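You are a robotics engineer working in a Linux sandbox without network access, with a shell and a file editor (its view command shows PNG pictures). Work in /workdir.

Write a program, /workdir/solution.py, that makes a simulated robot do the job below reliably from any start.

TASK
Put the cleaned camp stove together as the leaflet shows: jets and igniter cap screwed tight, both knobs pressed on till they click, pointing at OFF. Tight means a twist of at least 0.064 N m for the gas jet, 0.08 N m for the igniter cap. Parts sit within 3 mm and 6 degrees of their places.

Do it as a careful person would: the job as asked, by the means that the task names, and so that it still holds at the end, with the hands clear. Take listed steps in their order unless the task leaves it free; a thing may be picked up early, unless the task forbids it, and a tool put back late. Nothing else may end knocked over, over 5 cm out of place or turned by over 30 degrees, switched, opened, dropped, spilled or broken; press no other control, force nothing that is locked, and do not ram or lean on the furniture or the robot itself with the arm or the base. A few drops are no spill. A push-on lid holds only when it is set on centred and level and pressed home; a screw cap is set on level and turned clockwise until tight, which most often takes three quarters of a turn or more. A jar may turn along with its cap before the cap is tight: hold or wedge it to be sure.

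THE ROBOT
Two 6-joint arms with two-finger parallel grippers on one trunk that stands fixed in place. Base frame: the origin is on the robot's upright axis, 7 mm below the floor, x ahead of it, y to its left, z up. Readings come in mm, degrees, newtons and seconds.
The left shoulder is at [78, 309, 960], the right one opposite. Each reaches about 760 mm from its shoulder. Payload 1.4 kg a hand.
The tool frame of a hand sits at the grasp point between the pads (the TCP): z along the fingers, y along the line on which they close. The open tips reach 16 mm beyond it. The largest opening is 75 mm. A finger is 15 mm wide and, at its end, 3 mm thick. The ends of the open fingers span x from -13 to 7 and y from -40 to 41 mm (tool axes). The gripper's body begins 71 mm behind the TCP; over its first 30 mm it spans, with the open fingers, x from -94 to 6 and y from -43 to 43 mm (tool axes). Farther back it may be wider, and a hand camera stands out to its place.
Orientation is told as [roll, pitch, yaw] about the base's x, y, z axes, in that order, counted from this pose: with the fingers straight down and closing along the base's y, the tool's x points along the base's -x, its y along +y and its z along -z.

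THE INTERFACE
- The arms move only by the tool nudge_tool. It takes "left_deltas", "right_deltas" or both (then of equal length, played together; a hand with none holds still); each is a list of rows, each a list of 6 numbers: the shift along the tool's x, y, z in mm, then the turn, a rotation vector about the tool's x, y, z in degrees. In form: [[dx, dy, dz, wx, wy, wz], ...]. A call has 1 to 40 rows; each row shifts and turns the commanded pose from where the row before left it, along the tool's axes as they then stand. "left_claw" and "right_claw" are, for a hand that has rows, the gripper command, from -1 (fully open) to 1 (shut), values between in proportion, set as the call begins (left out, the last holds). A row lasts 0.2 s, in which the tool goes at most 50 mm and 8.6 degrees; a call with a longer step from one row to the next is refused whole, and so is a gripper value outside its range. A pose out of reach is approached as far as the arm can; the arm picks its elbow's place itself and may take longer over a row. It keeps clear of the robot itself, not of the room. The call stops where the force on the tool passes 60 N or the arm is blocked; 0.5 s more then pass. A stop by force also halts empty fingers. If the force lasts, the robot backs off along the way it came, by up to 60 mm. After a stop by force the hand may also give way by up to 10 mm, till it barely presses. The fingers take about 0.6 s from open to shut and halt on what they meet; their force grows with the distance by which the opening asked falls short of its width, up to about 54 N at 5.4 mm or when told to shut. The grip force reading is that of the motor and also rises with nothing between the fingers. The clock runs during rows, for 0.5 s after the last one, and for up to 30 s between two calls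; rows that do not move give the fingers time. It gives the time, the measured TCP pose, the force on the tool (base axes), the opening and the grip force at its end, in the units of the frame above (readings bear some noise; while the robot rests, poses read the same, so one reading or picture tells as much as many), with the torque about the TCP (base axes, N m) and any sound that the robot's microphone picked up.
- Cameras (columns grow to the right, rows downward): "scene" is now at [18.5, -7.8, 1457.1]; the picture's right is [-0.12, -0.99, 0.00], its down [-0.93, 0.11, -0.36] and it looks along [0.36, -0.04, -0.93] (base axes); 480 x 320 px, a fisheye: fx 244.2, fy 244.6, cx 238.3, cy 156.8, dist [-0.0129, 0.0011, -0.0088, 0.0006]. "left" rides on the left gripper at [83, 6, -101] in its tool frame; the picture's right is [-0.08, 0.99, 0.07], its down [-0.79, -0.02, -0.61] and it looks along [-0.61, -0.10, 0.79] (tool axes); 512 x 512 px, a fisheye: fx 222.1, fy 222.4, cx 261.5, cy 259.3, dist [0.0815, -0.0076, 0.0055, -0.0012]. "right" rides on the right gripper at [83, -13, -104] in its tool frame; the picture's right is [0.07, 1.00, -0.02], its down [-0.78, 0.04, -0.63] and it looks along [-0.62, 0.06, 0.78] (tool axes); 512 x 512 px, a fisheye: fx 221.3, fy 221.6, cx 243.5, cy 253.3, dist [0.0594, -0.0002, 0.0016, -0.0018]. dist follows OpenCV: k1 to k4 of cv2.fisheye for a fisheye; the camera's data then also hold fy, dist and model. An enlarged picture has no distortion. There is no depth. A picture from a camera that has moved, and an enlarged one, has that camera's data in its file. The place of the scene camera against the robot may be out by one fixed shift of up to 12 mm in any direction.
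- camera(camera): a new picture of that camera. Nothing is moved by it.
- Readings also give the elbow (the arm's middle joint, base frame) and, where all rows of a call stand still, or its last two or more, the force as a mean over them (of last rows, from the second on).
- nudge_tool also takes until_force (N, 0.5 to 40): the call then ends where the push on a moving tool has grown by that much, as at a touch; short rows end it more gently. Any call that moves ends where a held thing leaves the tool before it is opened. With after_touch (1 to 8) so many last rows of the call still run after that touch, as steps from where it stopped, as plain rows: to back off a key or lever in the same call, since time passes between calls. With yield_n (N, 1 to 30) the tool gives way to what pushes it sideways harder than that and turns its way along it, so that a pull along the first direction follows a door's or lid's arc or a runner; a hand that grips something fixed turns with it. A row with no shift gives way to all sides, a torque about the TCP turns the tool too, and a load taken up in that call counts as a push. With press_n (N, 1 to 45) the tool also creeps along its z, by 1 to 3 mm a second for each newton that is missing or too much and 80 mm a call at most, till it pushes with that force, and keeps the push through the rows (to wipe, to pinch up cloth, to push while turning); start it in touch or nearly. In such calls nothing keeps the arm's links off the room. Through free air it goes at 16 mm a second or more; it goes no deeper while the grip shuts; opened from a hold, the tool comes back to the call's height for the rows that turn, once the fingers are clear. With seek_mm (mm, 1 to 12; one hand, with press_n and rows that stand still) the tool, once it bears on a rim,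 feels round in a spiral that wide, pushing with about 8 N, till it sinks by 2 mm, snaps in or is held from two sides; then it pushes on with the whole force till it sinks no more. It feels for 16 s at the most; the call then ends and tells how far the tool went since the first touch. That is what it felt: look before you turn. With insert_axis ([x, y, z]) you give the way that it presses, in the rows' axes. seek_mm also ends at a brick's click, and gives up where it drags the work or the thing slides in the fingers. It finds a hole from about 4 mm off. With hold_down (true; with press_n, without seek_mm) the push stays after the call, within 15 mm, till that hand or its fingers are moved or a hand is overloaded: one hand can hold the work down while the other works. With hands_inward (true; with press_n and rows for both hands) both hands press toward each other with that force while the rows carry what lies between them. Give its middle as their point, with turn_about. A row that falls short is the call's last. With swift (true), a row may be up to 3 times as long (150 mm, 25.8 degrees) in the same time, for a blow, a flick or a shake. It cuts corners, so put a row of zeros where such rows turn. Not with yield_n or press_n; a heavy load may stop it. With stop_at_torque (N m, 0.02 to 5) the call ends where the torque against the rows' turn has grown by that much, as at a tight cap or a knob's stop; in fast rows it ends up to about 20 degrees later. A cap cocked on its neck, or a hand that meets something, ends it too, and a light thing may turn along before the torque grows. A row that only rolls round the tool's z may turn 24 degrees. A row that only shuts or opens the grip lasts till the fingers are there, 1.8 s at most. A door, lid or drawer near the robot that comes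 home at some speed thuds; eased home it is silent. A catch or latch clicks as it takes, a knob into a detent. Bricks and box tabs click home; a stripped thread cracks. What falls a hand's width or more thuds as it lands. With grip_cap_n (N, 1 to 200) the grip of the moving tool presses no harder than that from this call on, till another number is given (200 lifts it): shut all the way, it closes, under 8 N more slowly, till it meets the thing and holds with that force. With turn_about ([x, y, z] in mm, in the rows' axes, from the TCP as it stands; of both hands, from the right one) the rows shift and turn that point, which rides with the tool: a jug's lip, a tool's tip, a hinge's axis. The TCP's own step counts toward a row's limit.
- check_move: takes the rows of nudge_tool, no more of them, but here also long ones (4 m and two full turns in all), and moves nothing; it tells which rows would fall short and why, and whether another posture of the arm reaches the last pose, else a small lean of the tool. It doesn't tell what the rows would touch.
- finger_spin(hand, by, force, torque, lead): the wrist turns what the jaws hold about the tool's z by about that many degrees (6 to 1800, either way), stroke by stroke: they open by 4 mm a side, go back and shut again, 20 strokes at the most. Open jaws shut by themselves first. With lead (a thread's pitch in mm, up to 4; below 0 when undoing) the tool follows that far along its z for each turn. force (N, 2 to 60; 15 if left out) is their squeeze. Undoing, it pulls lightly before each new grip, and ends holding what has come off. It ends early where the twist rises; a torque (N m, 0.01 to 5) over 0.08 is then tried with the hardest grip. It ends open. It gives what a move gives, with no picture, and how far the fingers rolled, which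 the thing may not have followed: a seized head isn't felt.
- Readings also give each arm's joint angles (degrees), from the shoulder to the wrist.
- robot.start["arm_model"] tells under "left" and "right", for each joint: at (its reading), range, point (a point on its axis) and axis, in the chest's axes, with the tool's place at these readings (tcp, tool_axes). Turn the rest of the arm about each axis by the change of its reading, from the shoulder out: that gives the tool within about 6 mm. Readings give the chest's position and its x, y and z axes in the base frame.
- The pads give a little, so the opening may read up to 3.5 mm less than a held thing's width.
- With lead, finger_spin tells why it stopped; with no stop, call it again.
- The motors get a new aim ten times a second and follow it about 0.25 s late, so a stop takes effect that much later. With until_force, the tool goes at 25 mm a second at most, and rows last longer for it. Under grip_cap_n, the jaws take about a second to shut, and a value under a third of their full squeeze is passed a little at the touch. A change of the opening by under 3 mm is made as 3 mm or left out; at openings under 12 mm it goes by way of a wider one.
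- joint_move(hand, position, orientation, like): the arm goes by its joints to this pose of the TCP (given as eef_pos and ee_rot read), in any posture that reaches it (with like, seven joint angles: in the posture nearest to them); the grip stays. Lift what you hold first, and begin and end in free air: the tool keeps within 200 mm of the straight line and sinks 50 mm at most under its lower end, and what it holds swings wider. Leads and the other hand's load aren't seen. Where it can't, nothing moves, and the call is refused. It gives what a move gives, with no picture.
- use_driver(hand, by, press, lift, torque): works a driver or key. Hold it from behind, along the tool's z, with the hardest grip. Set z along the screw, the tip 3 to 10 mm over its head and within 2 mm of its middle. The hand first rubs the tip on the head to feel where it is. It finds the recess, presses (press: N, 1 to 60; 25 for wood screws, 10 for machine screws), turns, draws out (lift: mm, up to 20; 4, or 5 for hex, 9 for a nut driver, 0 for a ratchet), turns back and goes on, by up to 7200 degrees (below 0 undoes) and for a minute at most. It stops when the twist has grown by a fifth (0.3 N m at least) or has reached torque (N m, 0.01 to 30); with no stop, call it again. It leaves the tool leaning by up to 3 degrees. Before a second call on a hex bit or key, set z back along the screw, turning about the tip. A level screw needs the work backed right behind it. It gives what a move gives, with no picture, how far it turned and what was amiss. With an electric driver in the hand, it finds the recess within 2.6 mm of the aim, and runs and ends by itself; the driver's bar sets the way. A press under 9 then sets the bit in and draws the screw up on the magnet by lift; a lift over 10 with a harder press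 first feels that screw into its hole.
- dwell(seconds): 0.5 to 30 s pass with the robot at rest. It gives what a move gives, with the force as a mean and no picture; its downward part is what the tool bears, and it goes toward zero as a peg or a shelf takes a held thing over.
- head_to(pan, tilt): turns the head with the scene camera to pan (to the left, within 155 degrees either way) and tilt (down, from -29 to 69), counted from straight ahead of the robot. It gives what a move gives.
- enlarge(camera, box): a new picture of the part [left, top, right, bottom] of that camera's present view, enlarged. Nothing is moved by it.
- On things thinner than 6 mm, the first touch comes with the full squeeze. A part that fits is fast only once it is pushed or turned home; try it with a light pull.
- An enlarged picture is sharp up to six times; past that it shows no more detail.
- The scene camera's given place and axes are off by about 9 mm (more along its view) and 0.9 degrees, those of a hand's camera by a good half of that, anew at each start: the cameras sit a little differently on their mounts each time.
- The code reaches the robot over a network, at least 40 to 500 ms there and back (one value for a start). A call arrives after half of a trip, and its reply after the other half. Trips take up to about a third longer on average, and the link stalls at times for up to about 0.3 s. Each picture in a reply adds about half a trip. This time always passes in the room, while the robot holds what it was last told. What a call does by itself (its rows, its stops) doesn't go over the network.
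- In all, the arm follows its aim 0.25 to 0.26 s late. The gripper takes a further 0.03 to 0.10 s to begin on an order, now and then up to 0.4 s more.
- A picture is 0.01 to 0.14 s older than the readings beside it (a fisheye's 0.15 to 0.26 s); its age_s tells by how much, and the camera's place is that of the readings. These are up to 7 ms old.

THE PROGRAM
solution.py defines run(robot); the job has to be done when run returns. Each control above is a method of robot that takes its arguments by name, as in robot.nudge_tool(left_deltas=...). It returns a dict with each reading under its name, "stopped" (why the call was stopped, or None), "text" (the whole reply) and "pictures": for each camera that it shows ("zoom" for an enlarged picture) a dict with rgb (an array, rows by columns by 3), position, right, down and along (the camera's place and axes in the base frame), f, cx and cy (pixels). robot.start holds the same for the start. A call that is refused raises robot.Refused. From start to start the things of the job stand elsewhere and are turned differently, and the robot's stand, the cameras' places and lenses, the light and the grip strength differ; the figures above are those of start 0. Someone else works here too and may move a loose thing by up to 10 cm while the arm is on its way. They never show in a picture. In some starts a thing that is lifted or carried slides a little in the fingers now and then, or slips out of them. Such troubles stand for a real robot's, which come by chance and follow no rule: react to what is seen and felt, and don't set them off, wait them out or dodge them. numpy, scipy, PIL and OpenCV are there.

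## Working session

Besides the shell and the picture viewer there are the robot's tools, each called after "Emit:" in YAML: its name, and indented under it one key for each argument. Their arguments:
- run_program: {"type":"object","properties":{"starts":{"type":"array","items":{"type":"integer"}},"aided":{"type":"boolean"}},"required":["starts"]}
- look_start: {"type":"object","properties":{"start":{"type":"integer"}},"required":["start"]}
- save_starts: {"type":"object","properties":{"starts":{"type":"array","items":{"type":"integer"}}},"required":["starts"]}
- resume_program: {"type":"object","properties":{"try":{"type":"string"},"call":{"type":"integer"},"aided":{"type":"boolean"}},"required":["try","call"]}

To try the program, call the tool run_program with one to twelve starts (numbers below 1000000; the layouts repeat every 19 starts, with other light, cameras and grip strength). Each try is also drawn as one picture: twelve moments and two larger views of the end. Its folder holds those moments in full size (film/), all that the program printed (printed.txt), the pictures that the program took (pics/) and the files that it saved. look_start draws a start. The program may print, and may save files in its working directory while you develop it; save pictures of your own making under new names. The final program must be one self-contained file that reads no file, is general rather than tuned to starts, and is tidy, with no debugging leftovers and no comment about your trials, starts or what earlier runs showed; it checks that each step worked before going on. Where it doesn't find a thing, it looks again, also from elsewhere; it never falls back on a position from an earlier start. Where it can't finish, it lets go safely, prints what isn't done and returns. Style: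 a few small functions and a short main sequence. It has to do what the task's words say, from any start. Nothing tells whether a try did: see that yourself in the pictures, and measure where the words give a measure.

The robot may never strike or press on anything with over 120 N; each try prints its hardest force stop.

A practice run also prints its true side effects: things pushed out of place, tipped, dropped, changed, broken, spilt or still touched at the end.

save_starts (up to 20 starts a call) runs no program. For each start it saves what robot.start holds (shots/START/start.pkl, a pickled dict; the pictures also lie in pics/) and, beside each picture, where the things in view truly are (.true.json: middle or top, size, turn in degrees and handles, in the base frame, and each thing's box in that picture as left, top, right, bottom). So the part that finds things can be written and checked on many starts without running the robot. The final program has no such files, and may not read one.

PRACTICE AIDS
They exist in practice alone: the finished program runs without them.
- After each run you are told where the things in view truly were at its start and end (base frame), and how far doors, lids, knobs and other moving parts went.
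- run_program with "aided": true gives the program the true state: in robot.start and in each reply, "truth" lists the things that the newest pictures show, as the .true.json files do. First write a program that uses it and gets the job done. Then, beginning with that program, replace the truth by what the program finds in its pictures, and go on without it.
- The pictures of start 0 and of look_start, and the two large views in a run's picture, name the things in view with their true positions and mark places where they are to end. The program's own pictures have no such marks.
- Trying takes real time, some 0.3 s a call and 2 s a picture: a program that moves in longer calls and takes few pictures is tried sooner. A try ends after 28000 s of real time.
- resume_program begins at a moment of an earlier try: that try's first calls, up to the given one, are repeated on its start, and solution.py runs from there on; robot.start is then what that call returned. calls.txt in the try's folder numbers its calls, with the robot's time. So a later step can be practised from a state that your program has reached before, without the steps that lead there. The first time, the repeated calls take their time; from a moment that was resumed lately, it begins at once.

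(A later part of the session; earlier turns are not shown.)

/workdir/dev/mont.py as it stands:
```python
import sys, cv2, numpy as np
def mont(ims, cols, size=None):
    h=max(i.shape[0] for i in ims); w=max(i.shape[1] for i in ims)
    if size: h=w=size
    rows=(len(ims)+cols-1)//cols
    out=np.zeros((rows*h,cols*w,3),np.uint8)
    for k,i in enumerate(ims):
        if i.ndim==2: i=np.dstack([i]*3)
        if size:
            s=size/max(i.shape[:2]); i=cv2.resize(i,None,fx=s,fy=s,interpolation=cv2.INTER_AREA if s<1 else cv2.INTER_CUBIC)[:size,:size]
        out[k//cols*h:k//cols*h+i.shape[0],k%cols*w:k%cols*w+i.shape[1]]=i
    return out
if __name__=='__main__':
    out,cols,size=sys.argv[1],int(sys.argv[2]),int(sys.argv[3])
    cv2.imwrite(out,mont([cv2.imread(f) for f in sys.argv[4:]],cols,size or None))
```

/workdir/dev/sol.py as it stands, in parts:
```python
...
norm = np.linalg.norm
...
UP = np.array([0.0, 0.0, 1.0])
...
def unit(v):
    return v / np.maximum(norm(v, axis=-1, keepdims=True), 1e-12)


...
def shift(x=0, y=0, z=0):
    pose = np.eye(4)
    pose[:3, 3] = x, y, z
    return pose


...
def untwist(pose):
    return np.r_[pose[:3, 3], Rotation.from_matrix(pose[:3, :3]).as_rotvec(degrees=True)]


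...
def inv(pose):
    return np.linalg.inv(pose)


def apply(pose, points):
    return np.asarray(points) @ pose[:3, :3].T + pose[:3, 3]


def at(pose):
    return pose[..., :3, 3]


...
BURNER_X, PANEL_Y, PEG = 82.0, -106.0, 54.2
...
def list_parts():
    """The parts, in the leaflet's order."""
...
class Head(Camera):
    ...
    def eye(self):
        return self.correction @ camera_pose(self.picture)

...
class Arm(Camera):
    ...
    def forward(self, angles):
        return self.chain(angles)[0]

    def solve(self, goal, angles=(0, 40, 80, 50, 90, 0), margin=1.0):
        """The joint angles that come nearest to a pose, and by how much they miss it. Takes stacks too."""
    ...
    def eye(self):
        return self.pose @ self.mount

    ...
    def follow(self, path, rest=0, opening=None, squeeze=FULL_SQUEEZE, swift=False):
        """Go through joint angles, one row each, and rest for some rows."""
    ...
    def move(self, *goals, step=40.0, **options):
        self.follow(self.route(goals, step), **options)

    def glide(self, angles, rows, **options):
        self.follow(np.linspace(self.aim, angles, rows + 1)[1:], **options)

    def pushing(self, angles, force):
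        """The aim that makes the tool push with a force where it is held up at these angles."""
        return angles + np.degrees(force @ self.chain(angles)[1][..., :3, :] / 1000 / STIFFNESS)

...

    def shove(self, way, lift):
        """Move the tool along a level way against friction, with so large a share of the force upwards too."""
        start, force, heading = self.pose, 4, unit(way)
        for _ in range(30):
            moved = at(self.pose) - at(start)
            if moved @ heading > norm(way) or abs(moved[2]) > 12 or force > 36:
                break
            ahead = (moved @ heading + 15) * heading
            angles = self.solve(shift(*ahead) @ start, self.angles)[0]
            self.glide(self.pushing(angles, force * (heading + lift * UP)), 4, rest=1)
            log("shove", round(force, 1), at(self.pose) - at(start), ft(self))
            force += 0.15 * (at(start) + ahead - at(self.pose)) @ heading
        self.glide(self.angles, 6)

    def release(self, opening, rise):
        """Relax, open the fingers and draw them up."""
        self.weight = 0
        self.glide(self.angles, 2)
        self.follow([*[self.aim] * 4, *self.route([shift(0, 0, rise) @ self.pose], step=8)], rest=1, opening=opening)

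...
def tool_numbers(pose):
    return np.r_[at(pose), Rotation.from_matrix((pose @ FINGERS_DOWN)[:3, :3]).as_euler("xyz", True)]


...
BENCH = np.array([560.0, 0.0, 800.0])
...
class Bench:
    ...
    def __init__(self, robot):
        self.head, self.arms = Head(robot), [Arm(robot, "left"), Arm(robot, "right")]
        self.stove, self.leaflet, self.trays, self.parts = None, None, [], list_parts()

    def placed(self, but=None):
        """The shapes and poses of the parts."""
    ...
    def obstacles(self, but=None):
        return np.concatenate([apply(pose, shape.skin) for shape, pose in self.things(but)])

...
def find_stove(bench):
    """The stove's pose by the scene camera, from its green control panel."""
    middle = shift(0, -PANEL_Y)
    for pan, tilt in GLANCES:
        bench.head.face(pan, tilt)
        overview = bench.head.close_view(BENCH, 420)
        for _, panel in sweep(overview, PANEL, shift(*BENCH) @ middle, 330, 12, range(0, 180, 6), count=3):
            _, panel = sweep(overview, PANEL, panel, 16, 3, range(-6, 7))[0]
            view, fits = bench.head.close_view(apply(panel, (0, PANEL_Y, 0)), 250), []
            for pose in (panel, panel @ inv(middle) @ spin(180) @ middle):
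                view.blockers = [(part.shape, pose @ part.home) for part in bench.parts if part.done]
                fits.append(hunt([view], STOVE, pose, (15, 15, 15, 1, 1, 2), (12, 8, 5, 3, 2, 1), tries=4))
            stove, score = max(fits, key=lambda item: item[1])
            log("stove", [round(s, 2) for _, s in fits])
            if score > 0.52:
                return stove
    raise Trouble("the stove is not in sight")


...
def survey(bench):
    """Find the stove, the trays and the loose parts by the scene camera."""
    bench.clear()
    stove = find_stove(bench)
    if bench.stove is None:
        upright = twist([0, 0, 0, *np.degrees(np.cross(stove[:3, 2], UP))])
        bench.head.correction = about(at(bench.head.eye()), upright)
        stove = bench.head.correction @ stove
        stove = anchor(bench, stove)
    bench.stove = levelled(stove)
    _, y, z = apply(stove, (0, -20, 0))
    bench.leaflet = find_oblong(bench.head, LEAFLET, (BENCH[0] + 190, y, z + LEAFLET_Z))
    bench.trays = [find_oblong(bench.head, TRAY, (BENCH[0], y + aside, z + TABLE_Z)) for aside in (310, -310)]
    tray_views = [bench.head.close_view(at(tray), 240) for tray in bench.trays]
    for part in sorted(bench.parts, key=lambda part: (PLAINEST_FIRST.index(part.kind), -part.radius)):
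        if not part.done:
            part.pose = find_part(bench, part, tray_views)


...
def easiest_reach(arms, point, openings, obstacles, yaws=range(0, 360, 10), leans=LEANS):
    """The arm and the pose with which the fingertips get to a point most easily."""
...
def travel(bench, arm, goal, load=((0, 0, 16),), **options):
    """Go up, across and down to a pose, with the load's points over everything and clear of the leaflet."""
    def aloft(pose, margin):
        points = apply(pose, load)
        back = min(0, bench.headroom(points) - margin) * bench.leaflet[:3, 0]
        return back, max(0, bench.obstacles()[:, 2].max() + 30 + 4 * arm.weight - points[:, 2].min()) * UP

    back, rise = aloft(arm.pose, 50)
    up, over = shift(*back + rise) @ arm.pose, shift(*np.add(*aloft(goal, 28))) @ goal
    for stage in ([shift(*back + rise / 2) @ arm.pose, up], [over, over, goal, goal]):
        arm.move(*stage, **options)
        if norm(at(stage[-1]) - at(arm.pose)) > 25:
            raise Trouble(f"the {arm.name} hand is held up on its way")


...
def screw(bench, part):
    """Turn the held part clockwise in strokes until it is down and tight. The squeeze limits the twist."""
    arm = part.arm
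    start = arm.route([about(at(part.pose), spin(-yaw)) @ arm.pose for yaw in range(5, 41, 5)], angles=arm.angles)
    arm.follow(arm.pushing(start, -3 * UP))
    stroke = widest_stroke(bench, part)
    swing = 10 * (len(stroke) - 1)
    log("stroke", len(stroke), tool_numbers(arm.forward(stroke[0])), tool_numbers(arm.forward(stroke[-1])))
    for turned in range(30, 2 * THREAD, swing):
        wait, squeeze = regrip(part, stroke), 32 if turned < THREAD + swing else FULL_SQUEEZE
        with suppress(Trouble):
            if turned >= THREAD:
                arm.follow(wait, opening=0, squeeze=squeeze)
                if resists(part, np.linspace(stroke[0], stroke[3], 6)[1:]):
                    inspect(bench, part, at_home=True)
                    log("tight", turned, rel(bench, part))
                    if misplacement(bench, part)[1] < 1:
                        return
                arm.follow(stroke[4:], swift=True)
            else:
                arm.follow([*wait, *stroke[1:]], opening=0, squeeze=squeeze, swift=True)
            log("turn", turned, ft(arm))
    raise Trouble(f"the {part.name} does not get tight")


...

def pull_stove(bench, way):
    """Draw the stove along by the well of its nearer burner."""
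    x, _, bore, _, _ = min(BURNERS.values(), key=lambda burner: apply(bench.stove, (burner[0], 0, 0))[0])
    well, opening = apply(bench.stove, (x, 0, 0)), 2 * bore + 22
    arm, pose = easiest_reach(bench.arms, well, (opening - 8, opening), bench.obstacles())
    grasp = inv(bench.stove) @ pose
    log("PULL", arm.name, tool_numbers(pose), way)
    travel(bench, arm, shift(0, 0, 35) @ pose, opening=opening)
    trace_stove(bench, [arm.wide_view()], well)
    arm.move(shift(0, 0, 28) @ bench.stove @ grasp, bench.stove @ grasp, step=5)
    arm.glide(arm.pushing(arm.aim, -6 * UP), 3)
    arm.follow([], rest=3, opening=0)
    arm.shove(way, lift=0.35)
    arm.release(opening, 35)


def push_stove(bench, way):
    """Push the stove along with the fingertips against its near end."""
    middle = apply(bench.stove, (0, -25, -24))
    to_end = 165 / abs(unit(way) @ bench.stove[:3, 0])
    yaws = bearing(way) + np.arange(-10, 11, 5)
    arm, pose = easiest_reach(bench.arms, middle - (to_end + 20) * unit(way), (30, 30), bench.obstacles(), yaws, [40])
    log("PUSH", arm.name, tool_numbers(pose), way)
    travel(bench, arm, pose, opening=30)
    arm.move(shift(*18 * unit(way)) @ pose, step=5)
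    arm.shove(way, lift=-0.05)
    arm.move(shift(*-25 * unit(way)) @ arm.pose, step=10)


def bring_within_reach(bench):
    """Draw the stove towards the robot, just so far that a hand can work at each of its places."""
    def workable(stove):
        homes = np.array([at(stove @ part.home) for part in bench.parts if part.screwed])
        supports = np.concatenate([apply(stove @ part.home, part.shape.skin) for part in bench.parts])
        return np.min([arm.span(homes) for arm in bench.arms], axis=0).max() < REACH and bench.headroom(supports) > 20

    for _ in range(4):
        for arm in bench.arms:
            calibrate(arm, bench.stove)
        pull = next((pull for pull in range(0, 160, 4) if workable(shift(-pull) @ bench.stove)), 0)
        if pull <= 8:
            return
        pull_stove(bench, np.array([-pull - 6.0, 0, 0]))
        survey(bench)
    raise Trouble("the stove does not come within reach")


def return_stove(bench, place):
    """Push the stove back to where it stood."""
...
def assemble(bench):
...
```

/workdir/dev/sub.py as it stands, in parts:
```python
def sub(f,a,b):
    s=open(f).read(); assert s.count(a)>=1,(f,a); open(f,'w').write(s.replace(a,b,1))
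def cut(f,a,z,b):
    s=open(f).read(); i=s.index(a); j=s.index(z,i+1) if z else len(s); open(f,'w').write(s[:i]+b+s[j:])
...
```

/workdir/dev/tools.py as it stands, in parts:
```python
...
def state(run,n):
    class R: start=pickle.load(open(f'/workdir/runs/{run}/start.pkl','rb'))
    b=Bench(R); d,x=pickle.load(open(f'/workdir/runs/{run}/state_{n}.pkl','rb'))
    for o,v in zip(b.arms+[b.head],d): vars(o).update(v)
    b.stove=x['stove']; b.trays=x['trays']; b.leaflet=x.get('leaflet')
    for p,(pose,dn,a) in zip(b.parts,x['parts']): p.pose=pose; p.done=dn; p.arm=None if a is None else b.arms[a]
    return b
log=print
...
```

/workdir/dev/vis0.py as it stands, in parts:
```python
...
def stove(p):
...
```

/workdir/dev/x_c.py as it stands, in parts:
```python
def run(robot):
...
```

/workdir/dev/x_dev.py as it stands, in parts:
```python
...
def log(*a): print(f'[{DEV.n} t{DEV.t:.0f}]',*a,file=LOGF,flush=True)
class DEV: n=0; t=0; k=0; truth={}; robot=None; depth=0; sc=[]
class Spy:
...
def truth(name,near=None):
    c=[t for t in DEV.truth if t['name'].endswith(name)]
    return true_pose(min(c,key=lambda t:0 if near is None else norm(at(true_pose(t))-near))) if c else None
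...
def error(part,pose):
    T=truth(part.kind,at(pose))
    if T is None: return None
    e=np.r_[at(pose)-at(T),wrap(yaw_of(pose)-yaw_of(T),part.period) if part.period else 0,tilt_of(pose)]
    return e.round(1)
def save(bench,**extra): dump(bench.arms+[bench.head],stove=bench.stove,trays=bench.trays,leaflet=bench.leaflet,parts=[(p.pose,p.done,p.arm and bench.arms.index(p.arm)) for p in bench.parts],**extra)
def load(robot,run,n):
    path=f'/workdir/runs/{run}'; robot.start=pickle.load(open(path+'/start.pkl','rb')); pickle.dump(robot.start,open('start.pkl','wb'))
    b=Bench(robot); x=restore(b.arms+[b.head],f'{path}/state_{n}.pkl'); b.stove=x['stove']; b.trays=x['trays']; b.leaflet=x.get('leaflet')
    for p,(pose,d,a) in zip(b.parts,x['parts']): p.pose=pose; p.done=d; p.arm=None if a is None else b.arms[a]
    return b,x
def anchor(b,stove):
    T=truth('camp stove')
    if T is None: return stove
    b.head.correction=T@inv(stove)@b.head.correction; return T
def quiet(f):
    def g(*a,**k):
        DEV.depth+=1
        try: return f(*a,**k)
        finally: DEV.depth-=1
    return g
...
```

```bash
cd /workdir && cat dev/sub.py | head -30; cat dev/build.py; cat dev/tools.py; cat dev/x_c.py | head -40
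```

```text
def sub(f,a,b):
    s=open(f).read(); assert s.count(a)>=1,(f,a); open(f,'w').write(s.replace(a,b,1))
def cut(f,a,z,b):
    s=open(f).read(); i=s.index(a); j=s.index(z,i+1) if z else len(s); open(f,'w').write(s[:i]+b+s[j:])
A,B,C,D,E,F,G=[f'/workdir/src/{n}.py' for n in('a_geometry','b_shapes','c_vision','d_arm','e_survey','f_handle','g_job')]
import glob,sys
def source(): return '\n\n'.join(open(f).read() for f in sorted(glob.glob('/workdir/src/*.py')))
if __name__=='__main__':
    s=source(); open('/workdir/dev/sol.py','w').write(s)
    for f in sys.argv[1:]: s+='\n\n'+open(f'/workdir/dev/{f}.py').read()
    open('/workdir/solution.py','w').write(s); compile(s,'solution.py','exec')
import sys,pickle,glob,time
sys.path.insert(0,'/workdir/dev')
import build
exec(compile(build.source(),'sol','exec'))
from mont import mont
np.set_printoptions(precision=2,suppress=True,linewidth=180)
def draw(view,items,scale=1,col=(255,0,255),img=None):
    if img is None: img=cv2.resize(np.uint8(np.clip(view.rgb,0,255)),None,fx=scale,fy=scale,interpolation=cv2.INTER_CUBIC)[...,::-1].copy()
    for shape,pose in items:
        p,w=shape.outline(apply(inv(pose),at(view.pose))); P=apply(pose,p); W=w@pose[:3,:3].T
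        ok=view.covers(view.project(P))&~view.blocked(P); P,W=P[ok],W[ok]
        uv=view.project(P); t=unit(view.project(P+.05*W)-uv)*1.0
        for u,d in zip((uv+.5)*scale-.5,t):
            cv2.line(img,tuple(np.round((u-d)*16).astype(int)),tuple(np.round((u+d)*16).astype(int)),col,1,cv2.LINE_AA,4)
    return img
def true_pose(t):
    n=t['name']; P=shift(t['centre'][0],t['centre'][1],t['foot_top_z'][0])@spin(t['yaw'])
    if n=='camp stove': return P@shift(0,18.3,50)
    if 'head' in n: return P@shift(-3.5,-3.5,0)
    return P
import json
def loadpic(f):
    d=json.load(open(f[:-4]+'.json')); d['rgb']=cv2.imread(f)[...,::-1]; return d
def fake(start):
    class R: pass
    R.start=pickle.load(open(f'/workdir/shots/{start}/start.pkl','rb')); return R
def state(run,n):
    class R: start=pickle.load(open(f'/workdir/runs/{run}/start.pkl','rb'))
    b=Bench(R); d,x=pickle.load(open(f'/workdir/runs/{run}/state_{n}.pkl','rb'))
    for o,v in zip(b.arms+[b.head],d): vars(o).update(v)
    b.stove=x['stove']; b.trays=x['trays']; b.leaflet=x.get('leaflet')
    for p,(pose,dn,a) in zip(b.parts,x['parts']): p.pose=pose; p.done=dn; p.arm=None if a is None else b.arms[a]
    return b
log=print
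def triangulate(obs,guess=(700,0,850)):
    r=least_squares(lambda p:np.concatenate([v.project(p[None])[0]-uv for v,uv in obs]).astype(float),np.array(guess,float),diff_step=1e-3,x_scale=10); return r.x,np.abs(r.fun).max()
def run(robot):
    robot=Spy(robot); b,x=load(robot,'028_start10',41); a=b.arms[1]
    p=apply(b.stove,(10,-60,0)); a,top=easiest_reach([a],p,(0,0),b.obstacles()); log(a.span(p),tool_numbers(top))
    a.move(shift(0,0,80)@top,shift(0,0,10)@top,opening=0,rest=2)
    for name,tilt,rest,rows,forces in(('A',0,1,3,range(16,53,4)),('B',0,0,3,range(16,53,4)),('C',.35,1,3,range(16,53,4)),('D',0,0,12,[48]),('E',.35,0,12,[48])):
        a.move(shift(0,0,7)@top,top,step=4,rest=1); touch=a.aim; out=unit((p-a.pivots[0])*(1,1,0))
        try:
            for f in forces:
                a.glide(a.pushing(touch,f*(tilt*out-UP)),rows,rest=rest); d=untwist(inv(a.forward(a.read))@a.forward(a.sent))
                log(name,f,round(norm(d[:3])),round(norm(d[3:])),(at(a.pose)-at(top)).round(),a.reading('force'),(a.sent-a.read).round())
        except Trouble as e: log(name,f,'stop',a.reading('force'))
        a.glide(a.solve(top,a.angles)[0],8); a.move(shift(0,0,16)@top,step=8,rest=1)
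```

```bash
cd /workdir && PYTHONPATH=dev python3 - <<'EOF'
from sub import *
sub(E,'''        self.stove, self.leaflet, self.trays, self.parts = None, None, [], list_parts()
''','''        self.stove, self.leaflet, self.trays, self.parts = None, None, [], list_parts()
        self.level = BENCH[2]  # of the stove's top
''')
sub(E,'''    middle = shift(0, -PANEL_Y)
''','''    middle, guess = shift(0, -PANEL_Y), shift(*BENCH[:2], bench.level)
    spread = (15, 15, 15, 1, 1, 2) if bench.stove is None else (15, 15, 0.01, 0.01, 0.01, 2)
''')
sub(E,"shift(*BENCH) @ middle, 330","guess @ middle, 330")
sub(E,"pose, (15, 15, 15, 1, 1, 2), (12, 8","pose, spread, (12, 8")
sub(E,'''        stove = anchor(bench, stove)
''','''        bench.level = at(stove)[2]
        log(anchor(stove))
''')
sub(F,'''        if norm(at(stage[-1]) - at(arm.pose)) > 25:''','''        if norm(at(arm.forward(arm.aim)) - at(arm.pose)) > 30:''')
sub(F,'''        arm.move(*stage, **options)
''','''        arm.move(*stage, **options)
        log("stage", at(stage[-1]) - at(arm.forward(arm.aim)), at(arm.forward(arm.aim)) - at(arm.pose))
''')
cut(D,'    def shove(self','    def release(','')
cut(G,'def pull_stove','def pull_stove' if False else '    """Draw the stove along by the well','''def shove(arms, way, lift):
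    """Move the tools along a level way against friction, with so large a share of the force upwards too."""
    starts, force, gone, heading = [arm.pose for arm in arms], 4, 0, unit(way)
    for _ in range(40):
        ahead = gone + 15
        for arm, start in zip(arms, starts):
            angles = arm.solve(shift(*ahead * heading) @ start, arm.angles)[0]
            arm.glide(arm.pushing(angles, force / len(arms) * (heading + lift * UP)), 4, rest=1)
        moves = np.array([at(arm.pose) - at(start) for arm, start in zip(arms, starts)])
        log("shove", round(force, 1), moves.ravel(), *map(ft, arms))
        gone = moves.mean(axis=0) @ heading
        force += 0.15 * (ahead - gone)
        if gone > norm(way) or np.abs(moves[:, 2]).max() > 12 or force > 40:
            break
    for arm in arms:
        arm.glide(arm.angles, 6)


def pull_stove(bench, way):
''')
sub(G,"arm.shove(way, lift=0.35)","shove([arm], way, lift=0.55)")
cut(G,'def push_stove','def bring_within_reach','''def push_stove(bench, way):
    """Push the stove along with the fingertips of both hands against its near end."""
    near = -185 * np.sign(way @ bench.stove[:3, 0])
    points = sorted(apply(bench.stove, [(near, -106, -24), (near, 44, -24)]), key=lambda point: -point[1])
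    for arm, point in zip(bench.arms, points):
        _, pose = easiest_reach([arm], point, (10, 10), bench.obstacles(), arm.heading(point) * np.arange(0.6, 1.1, 0.1), [35, 40])
        log("PUSH", arm.name, tool_numbers(pose), way)
        travel(bench, arm, pose, opening=10)
        arm.move(shift(*14 * unit(way)) @ pose, step=5)
    try:
        shove(bench.arms, way, lift=0.1)
    finally:
        for arm in bench.arms:
            arm.move(shift(*-25 * unit(way)) @ arm.pose, step=10)


''')
X='/workdir/dev/x_dev.py'
cut(X,'def anchor','def quiet','''def anchor(stove):
    T=truth('camp stove')
    if T is not None: DEV.frame=T@inv(stove); return 'ANCHOR',untwist(inv(stove)@T)
''')
sub(X,"depth=0;","depth=0; frame=np.eye(4);")
sub(X,"    T=truth(part.kind,at(pose))\n","    pose=DEV.frame@pose; T=truth(part.kind,at(pose))\n")
sub(X,"leaflet=bench.leaflet,","leaflet=bench.leaflet,level=bench.level,frame=DEV.frame,")
sub(X,"b.leaflet=x.get('leaflet')","b.leaflet=x.get('leaflet'); b.level=x.get('level',at(b.trays[0])[2]+50); DEV.frame=x.get('frame',np.eye(4))")
sub('/workdir/dev/tools.py',"b.leaflet=x.get('leaflet')","b.leaflet=x.get('leaflet'); b.level=x.get('level',at(b.trays[0])[2]+50)")
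open('/workdir/dev/x_c.py','w').write('''def run(robot):
    robot=Spy(robot); b,x=load(robot,'033_start10',583); b.level=805.5
    assemble(b); return_stove(b,np.array([624,-41,805.]))
''')
EOF
python3 dev/build.py x_dev x_c; grep "ANCHOR\|STATE" runs/033_start10/log.txt | tail -3; cd dev; python3 -c "
from tools import *
print(at(state('033_start10',119).stove), at(state('033_start10',119).trays[0]))"
```

```text
[505 t782] STATE 505
[520 t802] STATE 520
[583 t902] STATE 583
[533.53 -43.16 802.01] [575.9  256.08 752.26]
```

```bash
cd /workdir && sed -i 's/b.level=805.5/b.level=802.2; survey(b)/' dev/x_c.py && python3 dev/build.py x_dev x_c
```

```text
(no output)
```

Emit:
resume_program:
  try: "033_start10"
  call: 583
  aided: true

```text
start 10: the program ran to its end; ended at 1130 s after 164 calls; force stops 0; side effects: none; picture: runs/034_start10/film.png
truly, at the start (base frame, mm): camp stove middle [624.0, -59.0, 793.0], turned 1.0 degrees; small burner head middle [514.0, 254.0, 771.0], turned -8.0 degrees; small flame ring middle [432.0, 335.0, 771.0], turned 110.0 degrees; small burner cap middle [451.0, 270.0, 768.0], turned 175.0 degrees; pan support middle [650.0, 238.0, 787.0], turned -117.0 degrees; large burner head middle [572.0, -327.0, 771.0], turned -2.0 degrees; large flame ring middle [485.0, -314.0, 771.0], turned 71.0 degrees; large burner cap middle [496.0, -394.0, 768.0], turned -122.0 degrees; pan support middle [685.0, -337.0, 787.0], turned -12.0 degrees; gas jet middle [535.0, 189.0, 768.0], turned 22.0 degrees; gas knob middle [453.0, 175.0, 774.0], turned 49.0 degrees; gas knob middle [470.0, -237.0, 774.0], turned -153.0 degrees; igniter cap middle [515.0, 321.0, 770.0], turned 138.0 degrees; beige parts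 tray middle [574.0, 255.0, 762.0], turned -92.0 degrees
truly, at the end (base frame, mm): camp stove middle [600.0, -58.0, 793.0], turned 4.0 degrees; small burner head middle [520.0, -42.0, 816.0], turned 4.0 degrees; small flame ring middle [517.0, -45.0, 830.0], turned 108.0 degrees; small burner cap middle [517.0, -46.0, 843.0], turned 152.0 degrees; pan support middle [517.0, -45.0, 832.0], turned -86.0 degrees; large burner head middle [683.0, -30.0, 816.0], turned 4.0 degrees; large flame ring middle [680.0, -33.0, 830.0], turned 98.0 degrees; large burner cap middle [680.0, -33.0, 843.0], turned -85.0 degrees; pan support middle [680.0, -33.0, 832.0], turned 4.0 degrees; gas knob middle [525.0, -151.0, 819.0], turned 4.0 degrees; gas knob middle [688.0, -139.0, 819.0], turned 4.0 degrees; igniter cap middle [606.0, -145.0, 815.0], turned 115.0 degrees; beige parts tray middle [600.0, -332.0, 762.0], turned -91.0 degrees; beige parts tray middle [574.0, 255.0, 762.0], turned -92.0 degrees
```

```bash
cd /workdir; dev/L | grep -v "fit#" | cut -c1-260
```

```text
[588 t907] stove [np.float64(0.7), np.float64(0.25)]
[594 t907] again small gas knob 0.73 [ 2.8  1.5 -3.1 -1.3  0. ]
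[594 t907] STATE 594
[594 t907] PLAN small gas knob right 7.4 7.4 [451. 171. 778.   0. -40.  48.] HOME [ 449. -153.  823.    0.  -40.    2.]
[595 t919] stage [ 0. -0.  0.] [1.31 1.7  2.67]
[596 t924] stage [0. 0. 0.] [ 2.37 -0.88  0.33]
[600 t928] seen small gas knob [ 1.   4.3  3.  -2.9  1.2] to go [ 2.51 -0.84 -2.14]
[602 t929] seen small gas knob [ 2.5  3.   3.1 -3.9  1.2] to go [ 0.66 -0.57  0.6 ]
[605 t933] held 33.0 [ 3.8  3.6  4.3 -2.9  1.2] rose [-0.13 -2.3  26.17]
[606 t934] stage [0. 0. 0.] [-0.4   5.32  6.37]
[607 t938] stage [0. 0. 0.] [0.23 0.8  0.77]
[609 t938] hover gap [-1.  -1.5 21.7 -0.   0.4  1.4] true [-0.7 -0.1 21.   2. ] sc [0.67 0.67]
[612 t941] lowered gap [ 0.6 -0.4 10.4 -0.2 -0.6 -0.1] true [ 0.3  0.9 10.   1. ] sc [0.66 0.67] F [-3.1 -0.4 10.3] M [-0.02 -0.06 -0.04] lag [ 0.31  2.57  1.35  0.31 -0.75  0.53] open 33.0 ff 58.2
[615 t944] hover gap [-2.6 -2.2 21.6  0.3  0.6  0.6] true [-1.8 -1.  21.   1. ] sc [0.68 0.64]
[618 t947] lowered gap [ 0.8 -0.  10.5 -0.5 -0.1 -0.5] true [ 1.3  0.8 10.   0. ] sc [0.68 0.65] F [-5.8 -1.1 12.7] M [-0.06 -0.04 -0.04] lag [ 0.34  2.9   1.37 -0.14 -0.73  0.53] open 33.0 ff 58.1
[621 t950] hover gap [-1.7 -0.7 21.2  0.3  0.5  0.9] true [-0.7  0.9 21.   1. ] sc [0.66 0.65]
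[624 t953] lowered gap [ 0.1  0.1  1.9 -0.6 -0.1 -0.1] true [0.4 1.9 1.  0. ] sc [0.65 0.65] F [-2.3 -2.   7.7] M [ 0.03 -0.02 -0.01] lag [ 0.22  1.52  0.96  1.59 -0.62  0.27] open 33.0 ff 57.7
[630 t962] on top [-1.4   0.19 -0.55]
[635 t969]   TEXT nudge_tool heard: snap
[635 t969] snap at 36 F [ 1.2 -0.6 34.4] M [-0.13 -0.07  0.03] lag [ 0.15  9.43  5.86 -5.02 -0.   -0.01] open 0.0 ff 44.6
[639 t972] LEFT small gas knob gap [0.1 0.1 0.7 0.4 0.2 0.2] true [-0.7  0.9  0.   0. ] sc [0.67 0.74]
[644 t977] stove [np.float64(0.69), np.float64(0.26)]
[649 t977] PUSH left [340.86  -3.43 794.96   0.   -40.   -32.88] [90.38  2.74  0.  ]
[650 t982] stage [0. 0. 0.] [ 3.08  0.83 -1.36]
[651 t986] stage [ 0. -0.  0.] [ 0.88  3.42 -3.3 ]
[652 t987] PUSH right [ 347.04 -158.95  795.32    0.    -35.     15.58] [90.38  2.74  0.  ]
[653 t988] stage [ 0. -0.  0.] [-0.8   2.71  4.03]
[654 t992] stage [0. 0. 0.] [-0.23  2.58  3.78]
[657 t996] shove 4 [ 1.64  1.36  0.18  0.84 -1.28  0.03] F [-12.    6.3   8. ] M [-0.04 -0.21  0.06] lag [-1.81  1.56 -0.89 -4.83  1.93 -1.22] open 9.6 ff 0.1 F [-14.5  -1.9  14.1] M [-0.07 -0.52 -0.17] lag [-0.38  1.9  -1.21 -6.38  2.   -0.17] open 9.4 ff 0.1
[659 t999] shove 6.1 [ 2.22  1.64  0.39  1.04 -1.08  0.23] F [-10.9   3.6   7.6] M [-0.01 -0.16  0.12] lag [-1.9   1.56 -1.06 -6.07  3.15 -1.22] open 9.6 ff 0.0 F [-16.   -4.2  14.6] M [-0.03 -0.55 -0.09] lag [-0.62  1.79 -1.28 -8.35  2.79 -0.48] open 9.4 ff 0
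[661 t1002] shove 8.3 [ 2.72  1.73  0.59  1.43 -0.98  0.82] F [-14.4   4.5   7.3] M [-0.07 -0.29  0.05] lag [-2.04  1.08 -1.21 -7.16  4.15 -1.23] open 9.5 ff 0.1 F [-14.5  -1.3  11.9] M [-0.05 -0.48 -0.12] lag [-0.7   1.4  -1.68 -9.69  3.21 -0.61] open 9.4 ff 
[663 t1006] shove 10.4 [ 3.02  1.72  0.98  1.83 -0.88  1.03] F [-12.6   2.    5.4] M [ 0.13 -0.11  0.07] lag [-2.34  0.71 -1.53 -8.02  4.78 -1.49] open 9.5 ff 0.1 F [-16.6  -2.4  11.9] M [-0.02 -0.51 -0.09] lag [ -0.84   0.97  -2.1  -10.94   3.49  -0.79] open 
[665 t1009] shove 12.6 [ 3.42  1.81  1.38  2.13 -0.77  1.13] F [-11.8   3.5   4. ] M [-0.1  -0.13  0.04] lag [-2.62  0.25 -1.72 -9.1   5.42 -1.67] open 9.4 ff 0.2 F [-15.9  -1.7  10.2] M [-0.05 -0.42 -0.11] lag [ -0.96   0.39  -2.42 -12.34   3.86  -0.88] open 
[667 t1012] shove 14.8 [ 3.92  2.1   1.78  2.52 -0.67  1.34] F [-14.    0.9   6.9] M [ 0.06 -0.23  0.08] lag [-2.85 -0.02 -2.05 -9.97  6.12 -1.72] open 9.4 ff 0.0 F [-17.   -0.9   6.4] M [-0.04 -0.46 -0.13] lag [ -1.1    0.14  -2.82 -13.61   4.15  -1.06] open 
[669 t1015] shove 17.0 [ 4.22  2.3   1.98  2.92 -0.47  1.34] F [-14.6   1.8   4. ] M [-0.04 -0.21  0.03] lag [ -3.12  -0.07  -2.32 -10.96   6.8   -1.97] open 9.4 ff 0.0 F [-16.8  -0.9   7.9] M [-0.06 -0.32 -0.14] lag [ -1.2    0.04  -3.26 -14.78   4.54  -1.21]
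[671 t1018] shove 19.2 [ 4.81  2.69  1.69  3.31 -0.47  1.54] F [-17.    3.1   1.8] M [-0.08 -0.25  0.07] lag [ -3.27  -0.21  -2.61 -11.8    7.67  -1.97] open 9.2 ff 0.0 F [-18.3  -1.6   6.1] M [-0.02 -0.29 -0.12] lag [ -1.3   -0.04  -3.66 -16.05   4.9   -1.27]
[673 t1021] shove 21.4 [ 5.21  2.79  1.78  3.61 -0.47  1.83] F [-17.1   3.    3.2] M [-0.04 -0.18  0.04] lag [ -3.58  -0.28  -2.95 -12.63   8.25  -2.16] open 9.2 ff 0.2 F [-20.3  -1.5   7.9] M [-0.05 -0.37 -0.14] lag [ -1.37  -0.08  -4.03 -17.45   5.33  -1.39]
[675 t1024] shove 23.6 [ 5.31  2.88  1.88  4.   -0.47  2.02] F [-18.5   3.4   2.1] M [-0.02 -0.25  0.04] lag [ -3.84  -0.35  -3.23 -13.58   8.99  -2.33] open 9.1 ff 0.1 F [-21.6  -0.7   7. ] M [-0.11 -0.45 -0.18] lag [ -1.42  -0.19  -4.35 -18.85   5.77  -1.5 ]
[677 t1028] shove 25.8 [ 5.71  3.08  1.98  4.5  -0.37  1.73] F [-19.8   3.1   2.4] M [-0.02 -0.2   0.05] lag [ -4.05  -0.44  -3.47 -14.56   9.77  -2.46] open 9.0 ff 0.1 F [-21.3  -1.6   6.5] M [-0.06 -0.23 -0.13] lag [ -1.52  -0.41  -4.74 -20.01   6.13  -1.57]
[679 t1031] shove 28.0 [ 6.2   3.37  2.38  4.7  -0.17  1.93] F [-20.8   3.7   2.8] M [-0.09 -0.27  0.07] lag [ -4.26  -0.46  -3.73 -15.58  10.54  -2.59] open 9.0 ff 0.1 F [-20.8  -2.9   6.7] M [-0.05 -0.22 -0.12] lag [ -1.67  -0.49  -5.09 -21.42   6.47  -1.68]
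[681 t1034] shove 30.2 [6.7  3.56 2.58 5.   0.04 2.05] F [-22.1   2.5   1.8] M [ 0.03 -0.17  0.01] lag [ -4.47  -0.54  -3.97 -16.57  11.31  -2.71] open 9.0 ff 0.0 F [-24.8  -4.2   6.6] M [-0.01 -0.36 -0.15] lag [ -1.85  -0.57  -5.51 -22.66   6.68  -1.98] open 
[683 t1037] shove 32.4 [ 7.4   3.65  2.69 43.53  2.62 18.07] F [-22.2   1.9   2.8] M [ 0.06 -0.19  0.08] lag [ -4.71  -0.68  -4.13 -17.61  11.96  -2.87] open 8.9 ff 0.2 F [-13.7  -1.8   0. ] M [ 0.03  0.16 -0.01] lag [ -1.03  -1.53  -3.62 -18.24   4.6   -1.54]
[693 t1051] stove [np.float64(0.64), np.float64(0.29)]
[698 t1051] PUSH left [373.46  -5.46 795.32  -0.   -35.   -30.86] [57.99  1.55  0.  ]
[699 t1056] stage [-0.  0. -0.] [ 0.62  2.69 -0.22]
[700 t1060] stage [ 0. -0.  0.] [1.6  2.68 1.17]
[701 t1061] PUSH right [ 380.93 -160.01  795.32   -0.    -35.     14.04] [57.99  1.55  0.  ]
[702 t1062] stage [ 0. -0.  0.] [-0.73 -1.76  1.23]
[703 t1066] stage [0. 0. 0.] [-1.85 -0.51 -3.69]
[706 t1070] shove 4 [1.36 1.46 0.31 3.73 0.44 1.26] F [-11.    4.9   7.2] M [-0.07 -0.28  0.05] lag [-1.66  1.34 -0.86 -4.67  1.94 -1.11] open 9.6 ff 0.0 F [-13.5  -2.   11.6] M [-0.05 -0.42 -0.12] lag [-0.74  1.76 -1.19 -5.57  1.02 -0.74] open 9.4 ff 0.1
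[708 t1073] shove 5.9 [1.95 1.64 0.64 4.13 0.14 1.46] F [-11.9   5.5   6.8] M [-0.07 -0.27  0.06] lag [-1.94  1.23 -0.67 -6.98  2.84 -1.14] open 9.6 ff 0.1 F [-12.4  -0.5  11.6] M [-0.07 -0.36 -0.13] lag [-0.91  1.82 -1.44 -7.48  1.83 -0.91] open 9.4 ff 0.1
[710 t1076] shove 8.0 [2.45 1.82 1.03 4.33 0.34 1.73] F [-10.1   1.1   4.7] M [-0.01 -0.14  0.05] lag [-2.09  0.87 -0.98 -7.99  3.8  -1.19] open 9.5 ff 0.0 F [-14.6  -0.9   8.4] M [-0.06 -0.39 -0.14] lag [-0.96  1.38 -1.72 -9.02  2.36 -1.02] open 9.4 ff 0.0
[712 t1079] shove 10.2 [2.84 2.11 1.24 4.63 0.65 2.03] F [-13.3   1.7   5. ] M [ 0.02 -0.28  0.08] lag [-2.3   0.38 -1.26 -9.05  4.54 -1.31] open 9.4 ff 0.0 F [-12.7  -1.7   7.5] M [ 0.03 -0.24 -0.07] lag [ -1.12   0.85  -2.12 -10.32   2.65  -1.12] open 9.4 ff
[714 t1082] shove 12.4 [3.35 2.1  1.63 5.12 0.55 2.44] F [-10.   -0.1   3.6] M [ 0.08 -0.18  0.05] lag [ -2.55  -0.1   -1.56 -10.01   5.24  -1.44] open 9.4 ff 0.0 F [-12.2   0.4   5.3] M [-0.04 -0.21 -0.16] lag [ -1.22   0.33  -2.5  -11.64   2.93  -1.25] open 
[716 t1086] shove 14.6 [3.75 2.1  1.82 5.42 0.45 2.64] F [-12.5   1.6   2.2] M [-0.01 -0.22  0.04] lag [ -2.83  -0.35  -1.92 -10.93   5.86  -1.69] open 9.4 ff 0.0 F [-13.   -1.2   5. ] M [-0.02 -0.1  -0.09] lag [ -1.31   0.14  -2.87 -13.04   3.27  -1.3 ] open 
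[718 t1089] shove 16.8 [4.14 2.29 1.92 5.72 0.75 2.63] F [-14.7   0.4   2. ] M [-0.02 -0.28  0.08] lag [ -3.05  -0.45  -2.18 -11.98   6.6   -1.81] open 9.4 ff 0.1 F [-15.5  -1.5   6.1] M [-0.05 -0.16 -0.07] lag [ -1.41   0.02  -3.3  -14.23   3.68  -1.36] open 
[720 t1092] shove 19.0 [4.64 2.68 2.13 6.12 0.65 2.82] F [-15.4   1.5   1.6] M [-0.02 -0.17  0.  ] lag [ -3.18  -0.55  -2.38 -13.16   7.55  -1.78] open 9.4 ff 0.0 F [-18.2  -0.9   4.2] M [-0.05 -0.31 -0.15] lag [ -1.45  -0.08  -3.63 -15.64   4.1   -1.45] open 
[722 t1095] shove 21.2 [5.03 2.97 2.33 6.42 0.65 2.82] F [-17.8   1.8   2.5] M [-0.03 -0.3   0.05] lag [ -3.4   -0.61  -2.67 -14.22   8.28  -1.91] open 9.2 ff 0.1 F [-18.7  -2.    4.9] M [-0.05 -0.29 -0.13] lag [ -1.54  -0.21  -3.99 -17.     4.49  -1.42] open 
[724 t1098] shove 23.4 [5.63 3.06 2.52 6.82 0.76 2.91] F [-16.7   0.5   1.1] M [ 0.05 -0.15  0.04] lag [ -3.63  -0.68  -2.99 -15.15   8.99  -2.02] open 9.1 ff 0.1 F [-19.2  -2.    5.9] M [-0.02 -0.25 -0.13] lag [ -1.62  -0.31  -4.42 -18.22   4.87  -1.54] open 
[726 t1102] shove 25.6 [6.13 3.15 2.72 7.21 0.56 3.41] F [-17.1   0.2   2. ] M [ 0.09 -0.12  0.04] lag [ -3.87  -0.77  -3.23 -16.23   9.7   -2.16] open 9.1 ff 0.1 F [-20.8  -0.1   5.3] M [-0.08 -0.22 -0.13] lag [ -1.69  -0.34  -4.75 -19.7    5.21  -1.57] open 
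[728 t1105] shove 27.7 [6.23 3.15 2.92 7.5  0.66 3.62] F [-18.5   0.3   1.9] M [ 0.12 -0.12  0.04] lag [ -4.2   -0.8   -3.62 -17.16  10.24  -2.37] open 9.0 ff 0.0 F [-20.6  -1.1   3.6] M [-0.02 -0.07 -0.11] lag [ -1.83  -0.4   -5.19 -20.95   5.45  -1.75] open 
[730 t1108] shove 30.0 [6.63 3.44 3.02 8.01 0.86 3.61] F [-20.7   1.4   2.2] M [ 0.06 -0.17  0.07] lag [ -4.4   -0.91  -3.87 -18.23  11.    -2.48] open 9.0 ff 0.1 F [-25.4  -2.    5.2] M [-0.03 -0.4  -0.18] lag [ -1.88  -0.64  -5.34 -22.52   5.94  -1.78] open 
[732 t1111] shove 32.1 [ 7.53  3.64  2.92 40.69 -0.16 18.02] F [-20.7   0.4   0.1] M [ 0.1  -0.06  0.03] lag [ -4.6   -1.03  -4.18 -19.11  11.71  -2.56] open 9.0 ff 0.0 F [-15.4  -0.9   1.5] M [-0.01  0.19 -0.08] lag [ -0.97  -1.18  -4.16 -18.64   4.25  -1.52]
[742 t1125] stove [np.float64(0.62), np.float64(0.17)]
```

```bash
cd /workdir && PYTHONPATH=dev python3 - <<'EOF'
from sub import *
sub(G,"[(near, -106, -24), (near, 44, -24)]","[(near, -106, -33), (near, 44, -33)]")
sub(G,"lift=0.1)","lift=0)")
sub(F,'''    arm.follow(arm.pushing(start, -3 * UP))
''','''    with suppress(Trouble):
        arm.follow(arm.pushing(start, -3 * UP))
''')
EOF
python3 dev/build.py x_dev x_a; cat > dev/S <<'EOF'
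#!/bin/bash
# S run-prefix : short summary of runs
for d in /workdir/runs/$1*; do echo == $(basename $d); grep "TROUBLE\|TEXT\|PULL\|PUSH\|snap at\|tight\|ANCHOR\|REFUSED" $d/log.txt | grep -v "heard: snap$" | sed 's/  */ /g; s/\[ /[/g; s/ \]/]/g; s/; the commanded pose is now the measured one//; s/ gap .*true/ true/; s/ F \[.*//; s/ sc .*//' | cut -c1-170
grep LEFT $d/log.txt | sed 's/  */ /g; s/\[ /[/g; s/ \]/]/g; s/.*LEFT \(.\)[a-z]* \([a-z]* \)\?\([a-z]*\) gap.*true \(.*\) sc.*/\1\3\4/' | tr '\n' ' '; echo; echo "hovers $(grep -c hover $d/log.txt) stopovers $(grep -c STOPOVER $d/log.txt)"; done
EOF
chmod +x dev/S; dev/S 033
```

```text
== 033_start10
[42 t66] PULL right [537.86 -44.35 822.46 -0. -25. 30.] [-90. 0. 0.]
[173 t265] tight 1150 true [1.1 0.4 -0.2 111.]
[220 t367] tight 1170 true [0.9 1. -0.2 -19.]
[381 t584] TEXT nudge_tool stopped in row 6 (right hand): the held thing left the tool
[382 t585] TROUBLE stopped in row 6 (right hand): the held thing left the tool
[501 t778] tight 1170 true [-0.6 0.6 0. 111.]
[506 t792] TROUBLE the right hand is held up on its way
[579 t899] snap at 36
[628 t964] snap at 36
[642 t971] PUSH right [346.75 -80.17 787.04 0. -40. 2.98] [85.97 4.48 0.]
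[657 t1001] TEXT nudge_tool stopped in row 5 (right hand): the arm was blocked (hand on something outside)
ljet[1.1 0.4 -0.2 111.] sjet[0.9 1. -0.2 -18.] lhead[-0.3 -0.2 0. -1.] shead[-0.5 1.4 0. -1.] lring[0. -0.6 -0.7 93.] sring[-0.1 1. -0.7 102.] lcap[0.1 0.4 -0.7 -90.] scap[0.9 1. -0.7 147.] lsupport[0.1 0.4 0. 0.] ssupport[-0. 2. 0. -90.] icap[-0.6 0.6 0. 111.] lknob[-0.5 0.3 0. 0.] sknob[0.3 0.9 0. 1.] 
hovers 20 stopovers 3
== 033_start2
[43 t82] PULL right [565.4 -108.93 810.43 -0. -20. 20.] [-102. 0. 0.]
[165 t315] tight 1130 true [0.2 0.6 -0.2 -172.]
[216 t435] tight 1110 true [0.2 -0.3 -0.2 127.]
[232 t471] TROUBLE the left hand is held up on its way
[564 t1114] TEXT nudge_tool left hand out of reach, approached as far as the arm can: row 1 (row 1: the arm can't take that pose from this posture; short by 5.0 mm and 1.
[565 t1115] TROUBLE a pose was out of reach
[604 t1210] TEXT nudge_tool stopped in row 18 (left hand): the held thing left the tool
[614 t1223] tight 1080 true [-1.2 0.4 0. 80.]
[667 t1323] snap at 12
[700 t1382] snap at 12
[714 t1393] PUSH right [344.01 -72.45 785.52 0. -40. 12.52] [101.43 4.46 0.]
sjet[0.2 0.6 -0.2 -172.] ljet[0.2 -0.3 -0.2 127.] shead[0.9 2.3 0. -0.] lhead[-0.6 -0.3 0. -1.] sring[0.2 0.6 -0.7 34.] lring[1.3 0.4 -0.7 -82.] scap[-1. -0.2 -0.7 21.] lcap[0.9 -1.5 -0.7 -156.] ssupport[1.1 0.4 0. 89.] lsupport[-0.1 -1.3 0. 180.] icap[-1.2 0.4 0. 80.] sknob[-0.4 1.1 0. 0.] lknob[-0.7 0.4 0. 0.] 
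hovers 18 stopovers 6
```

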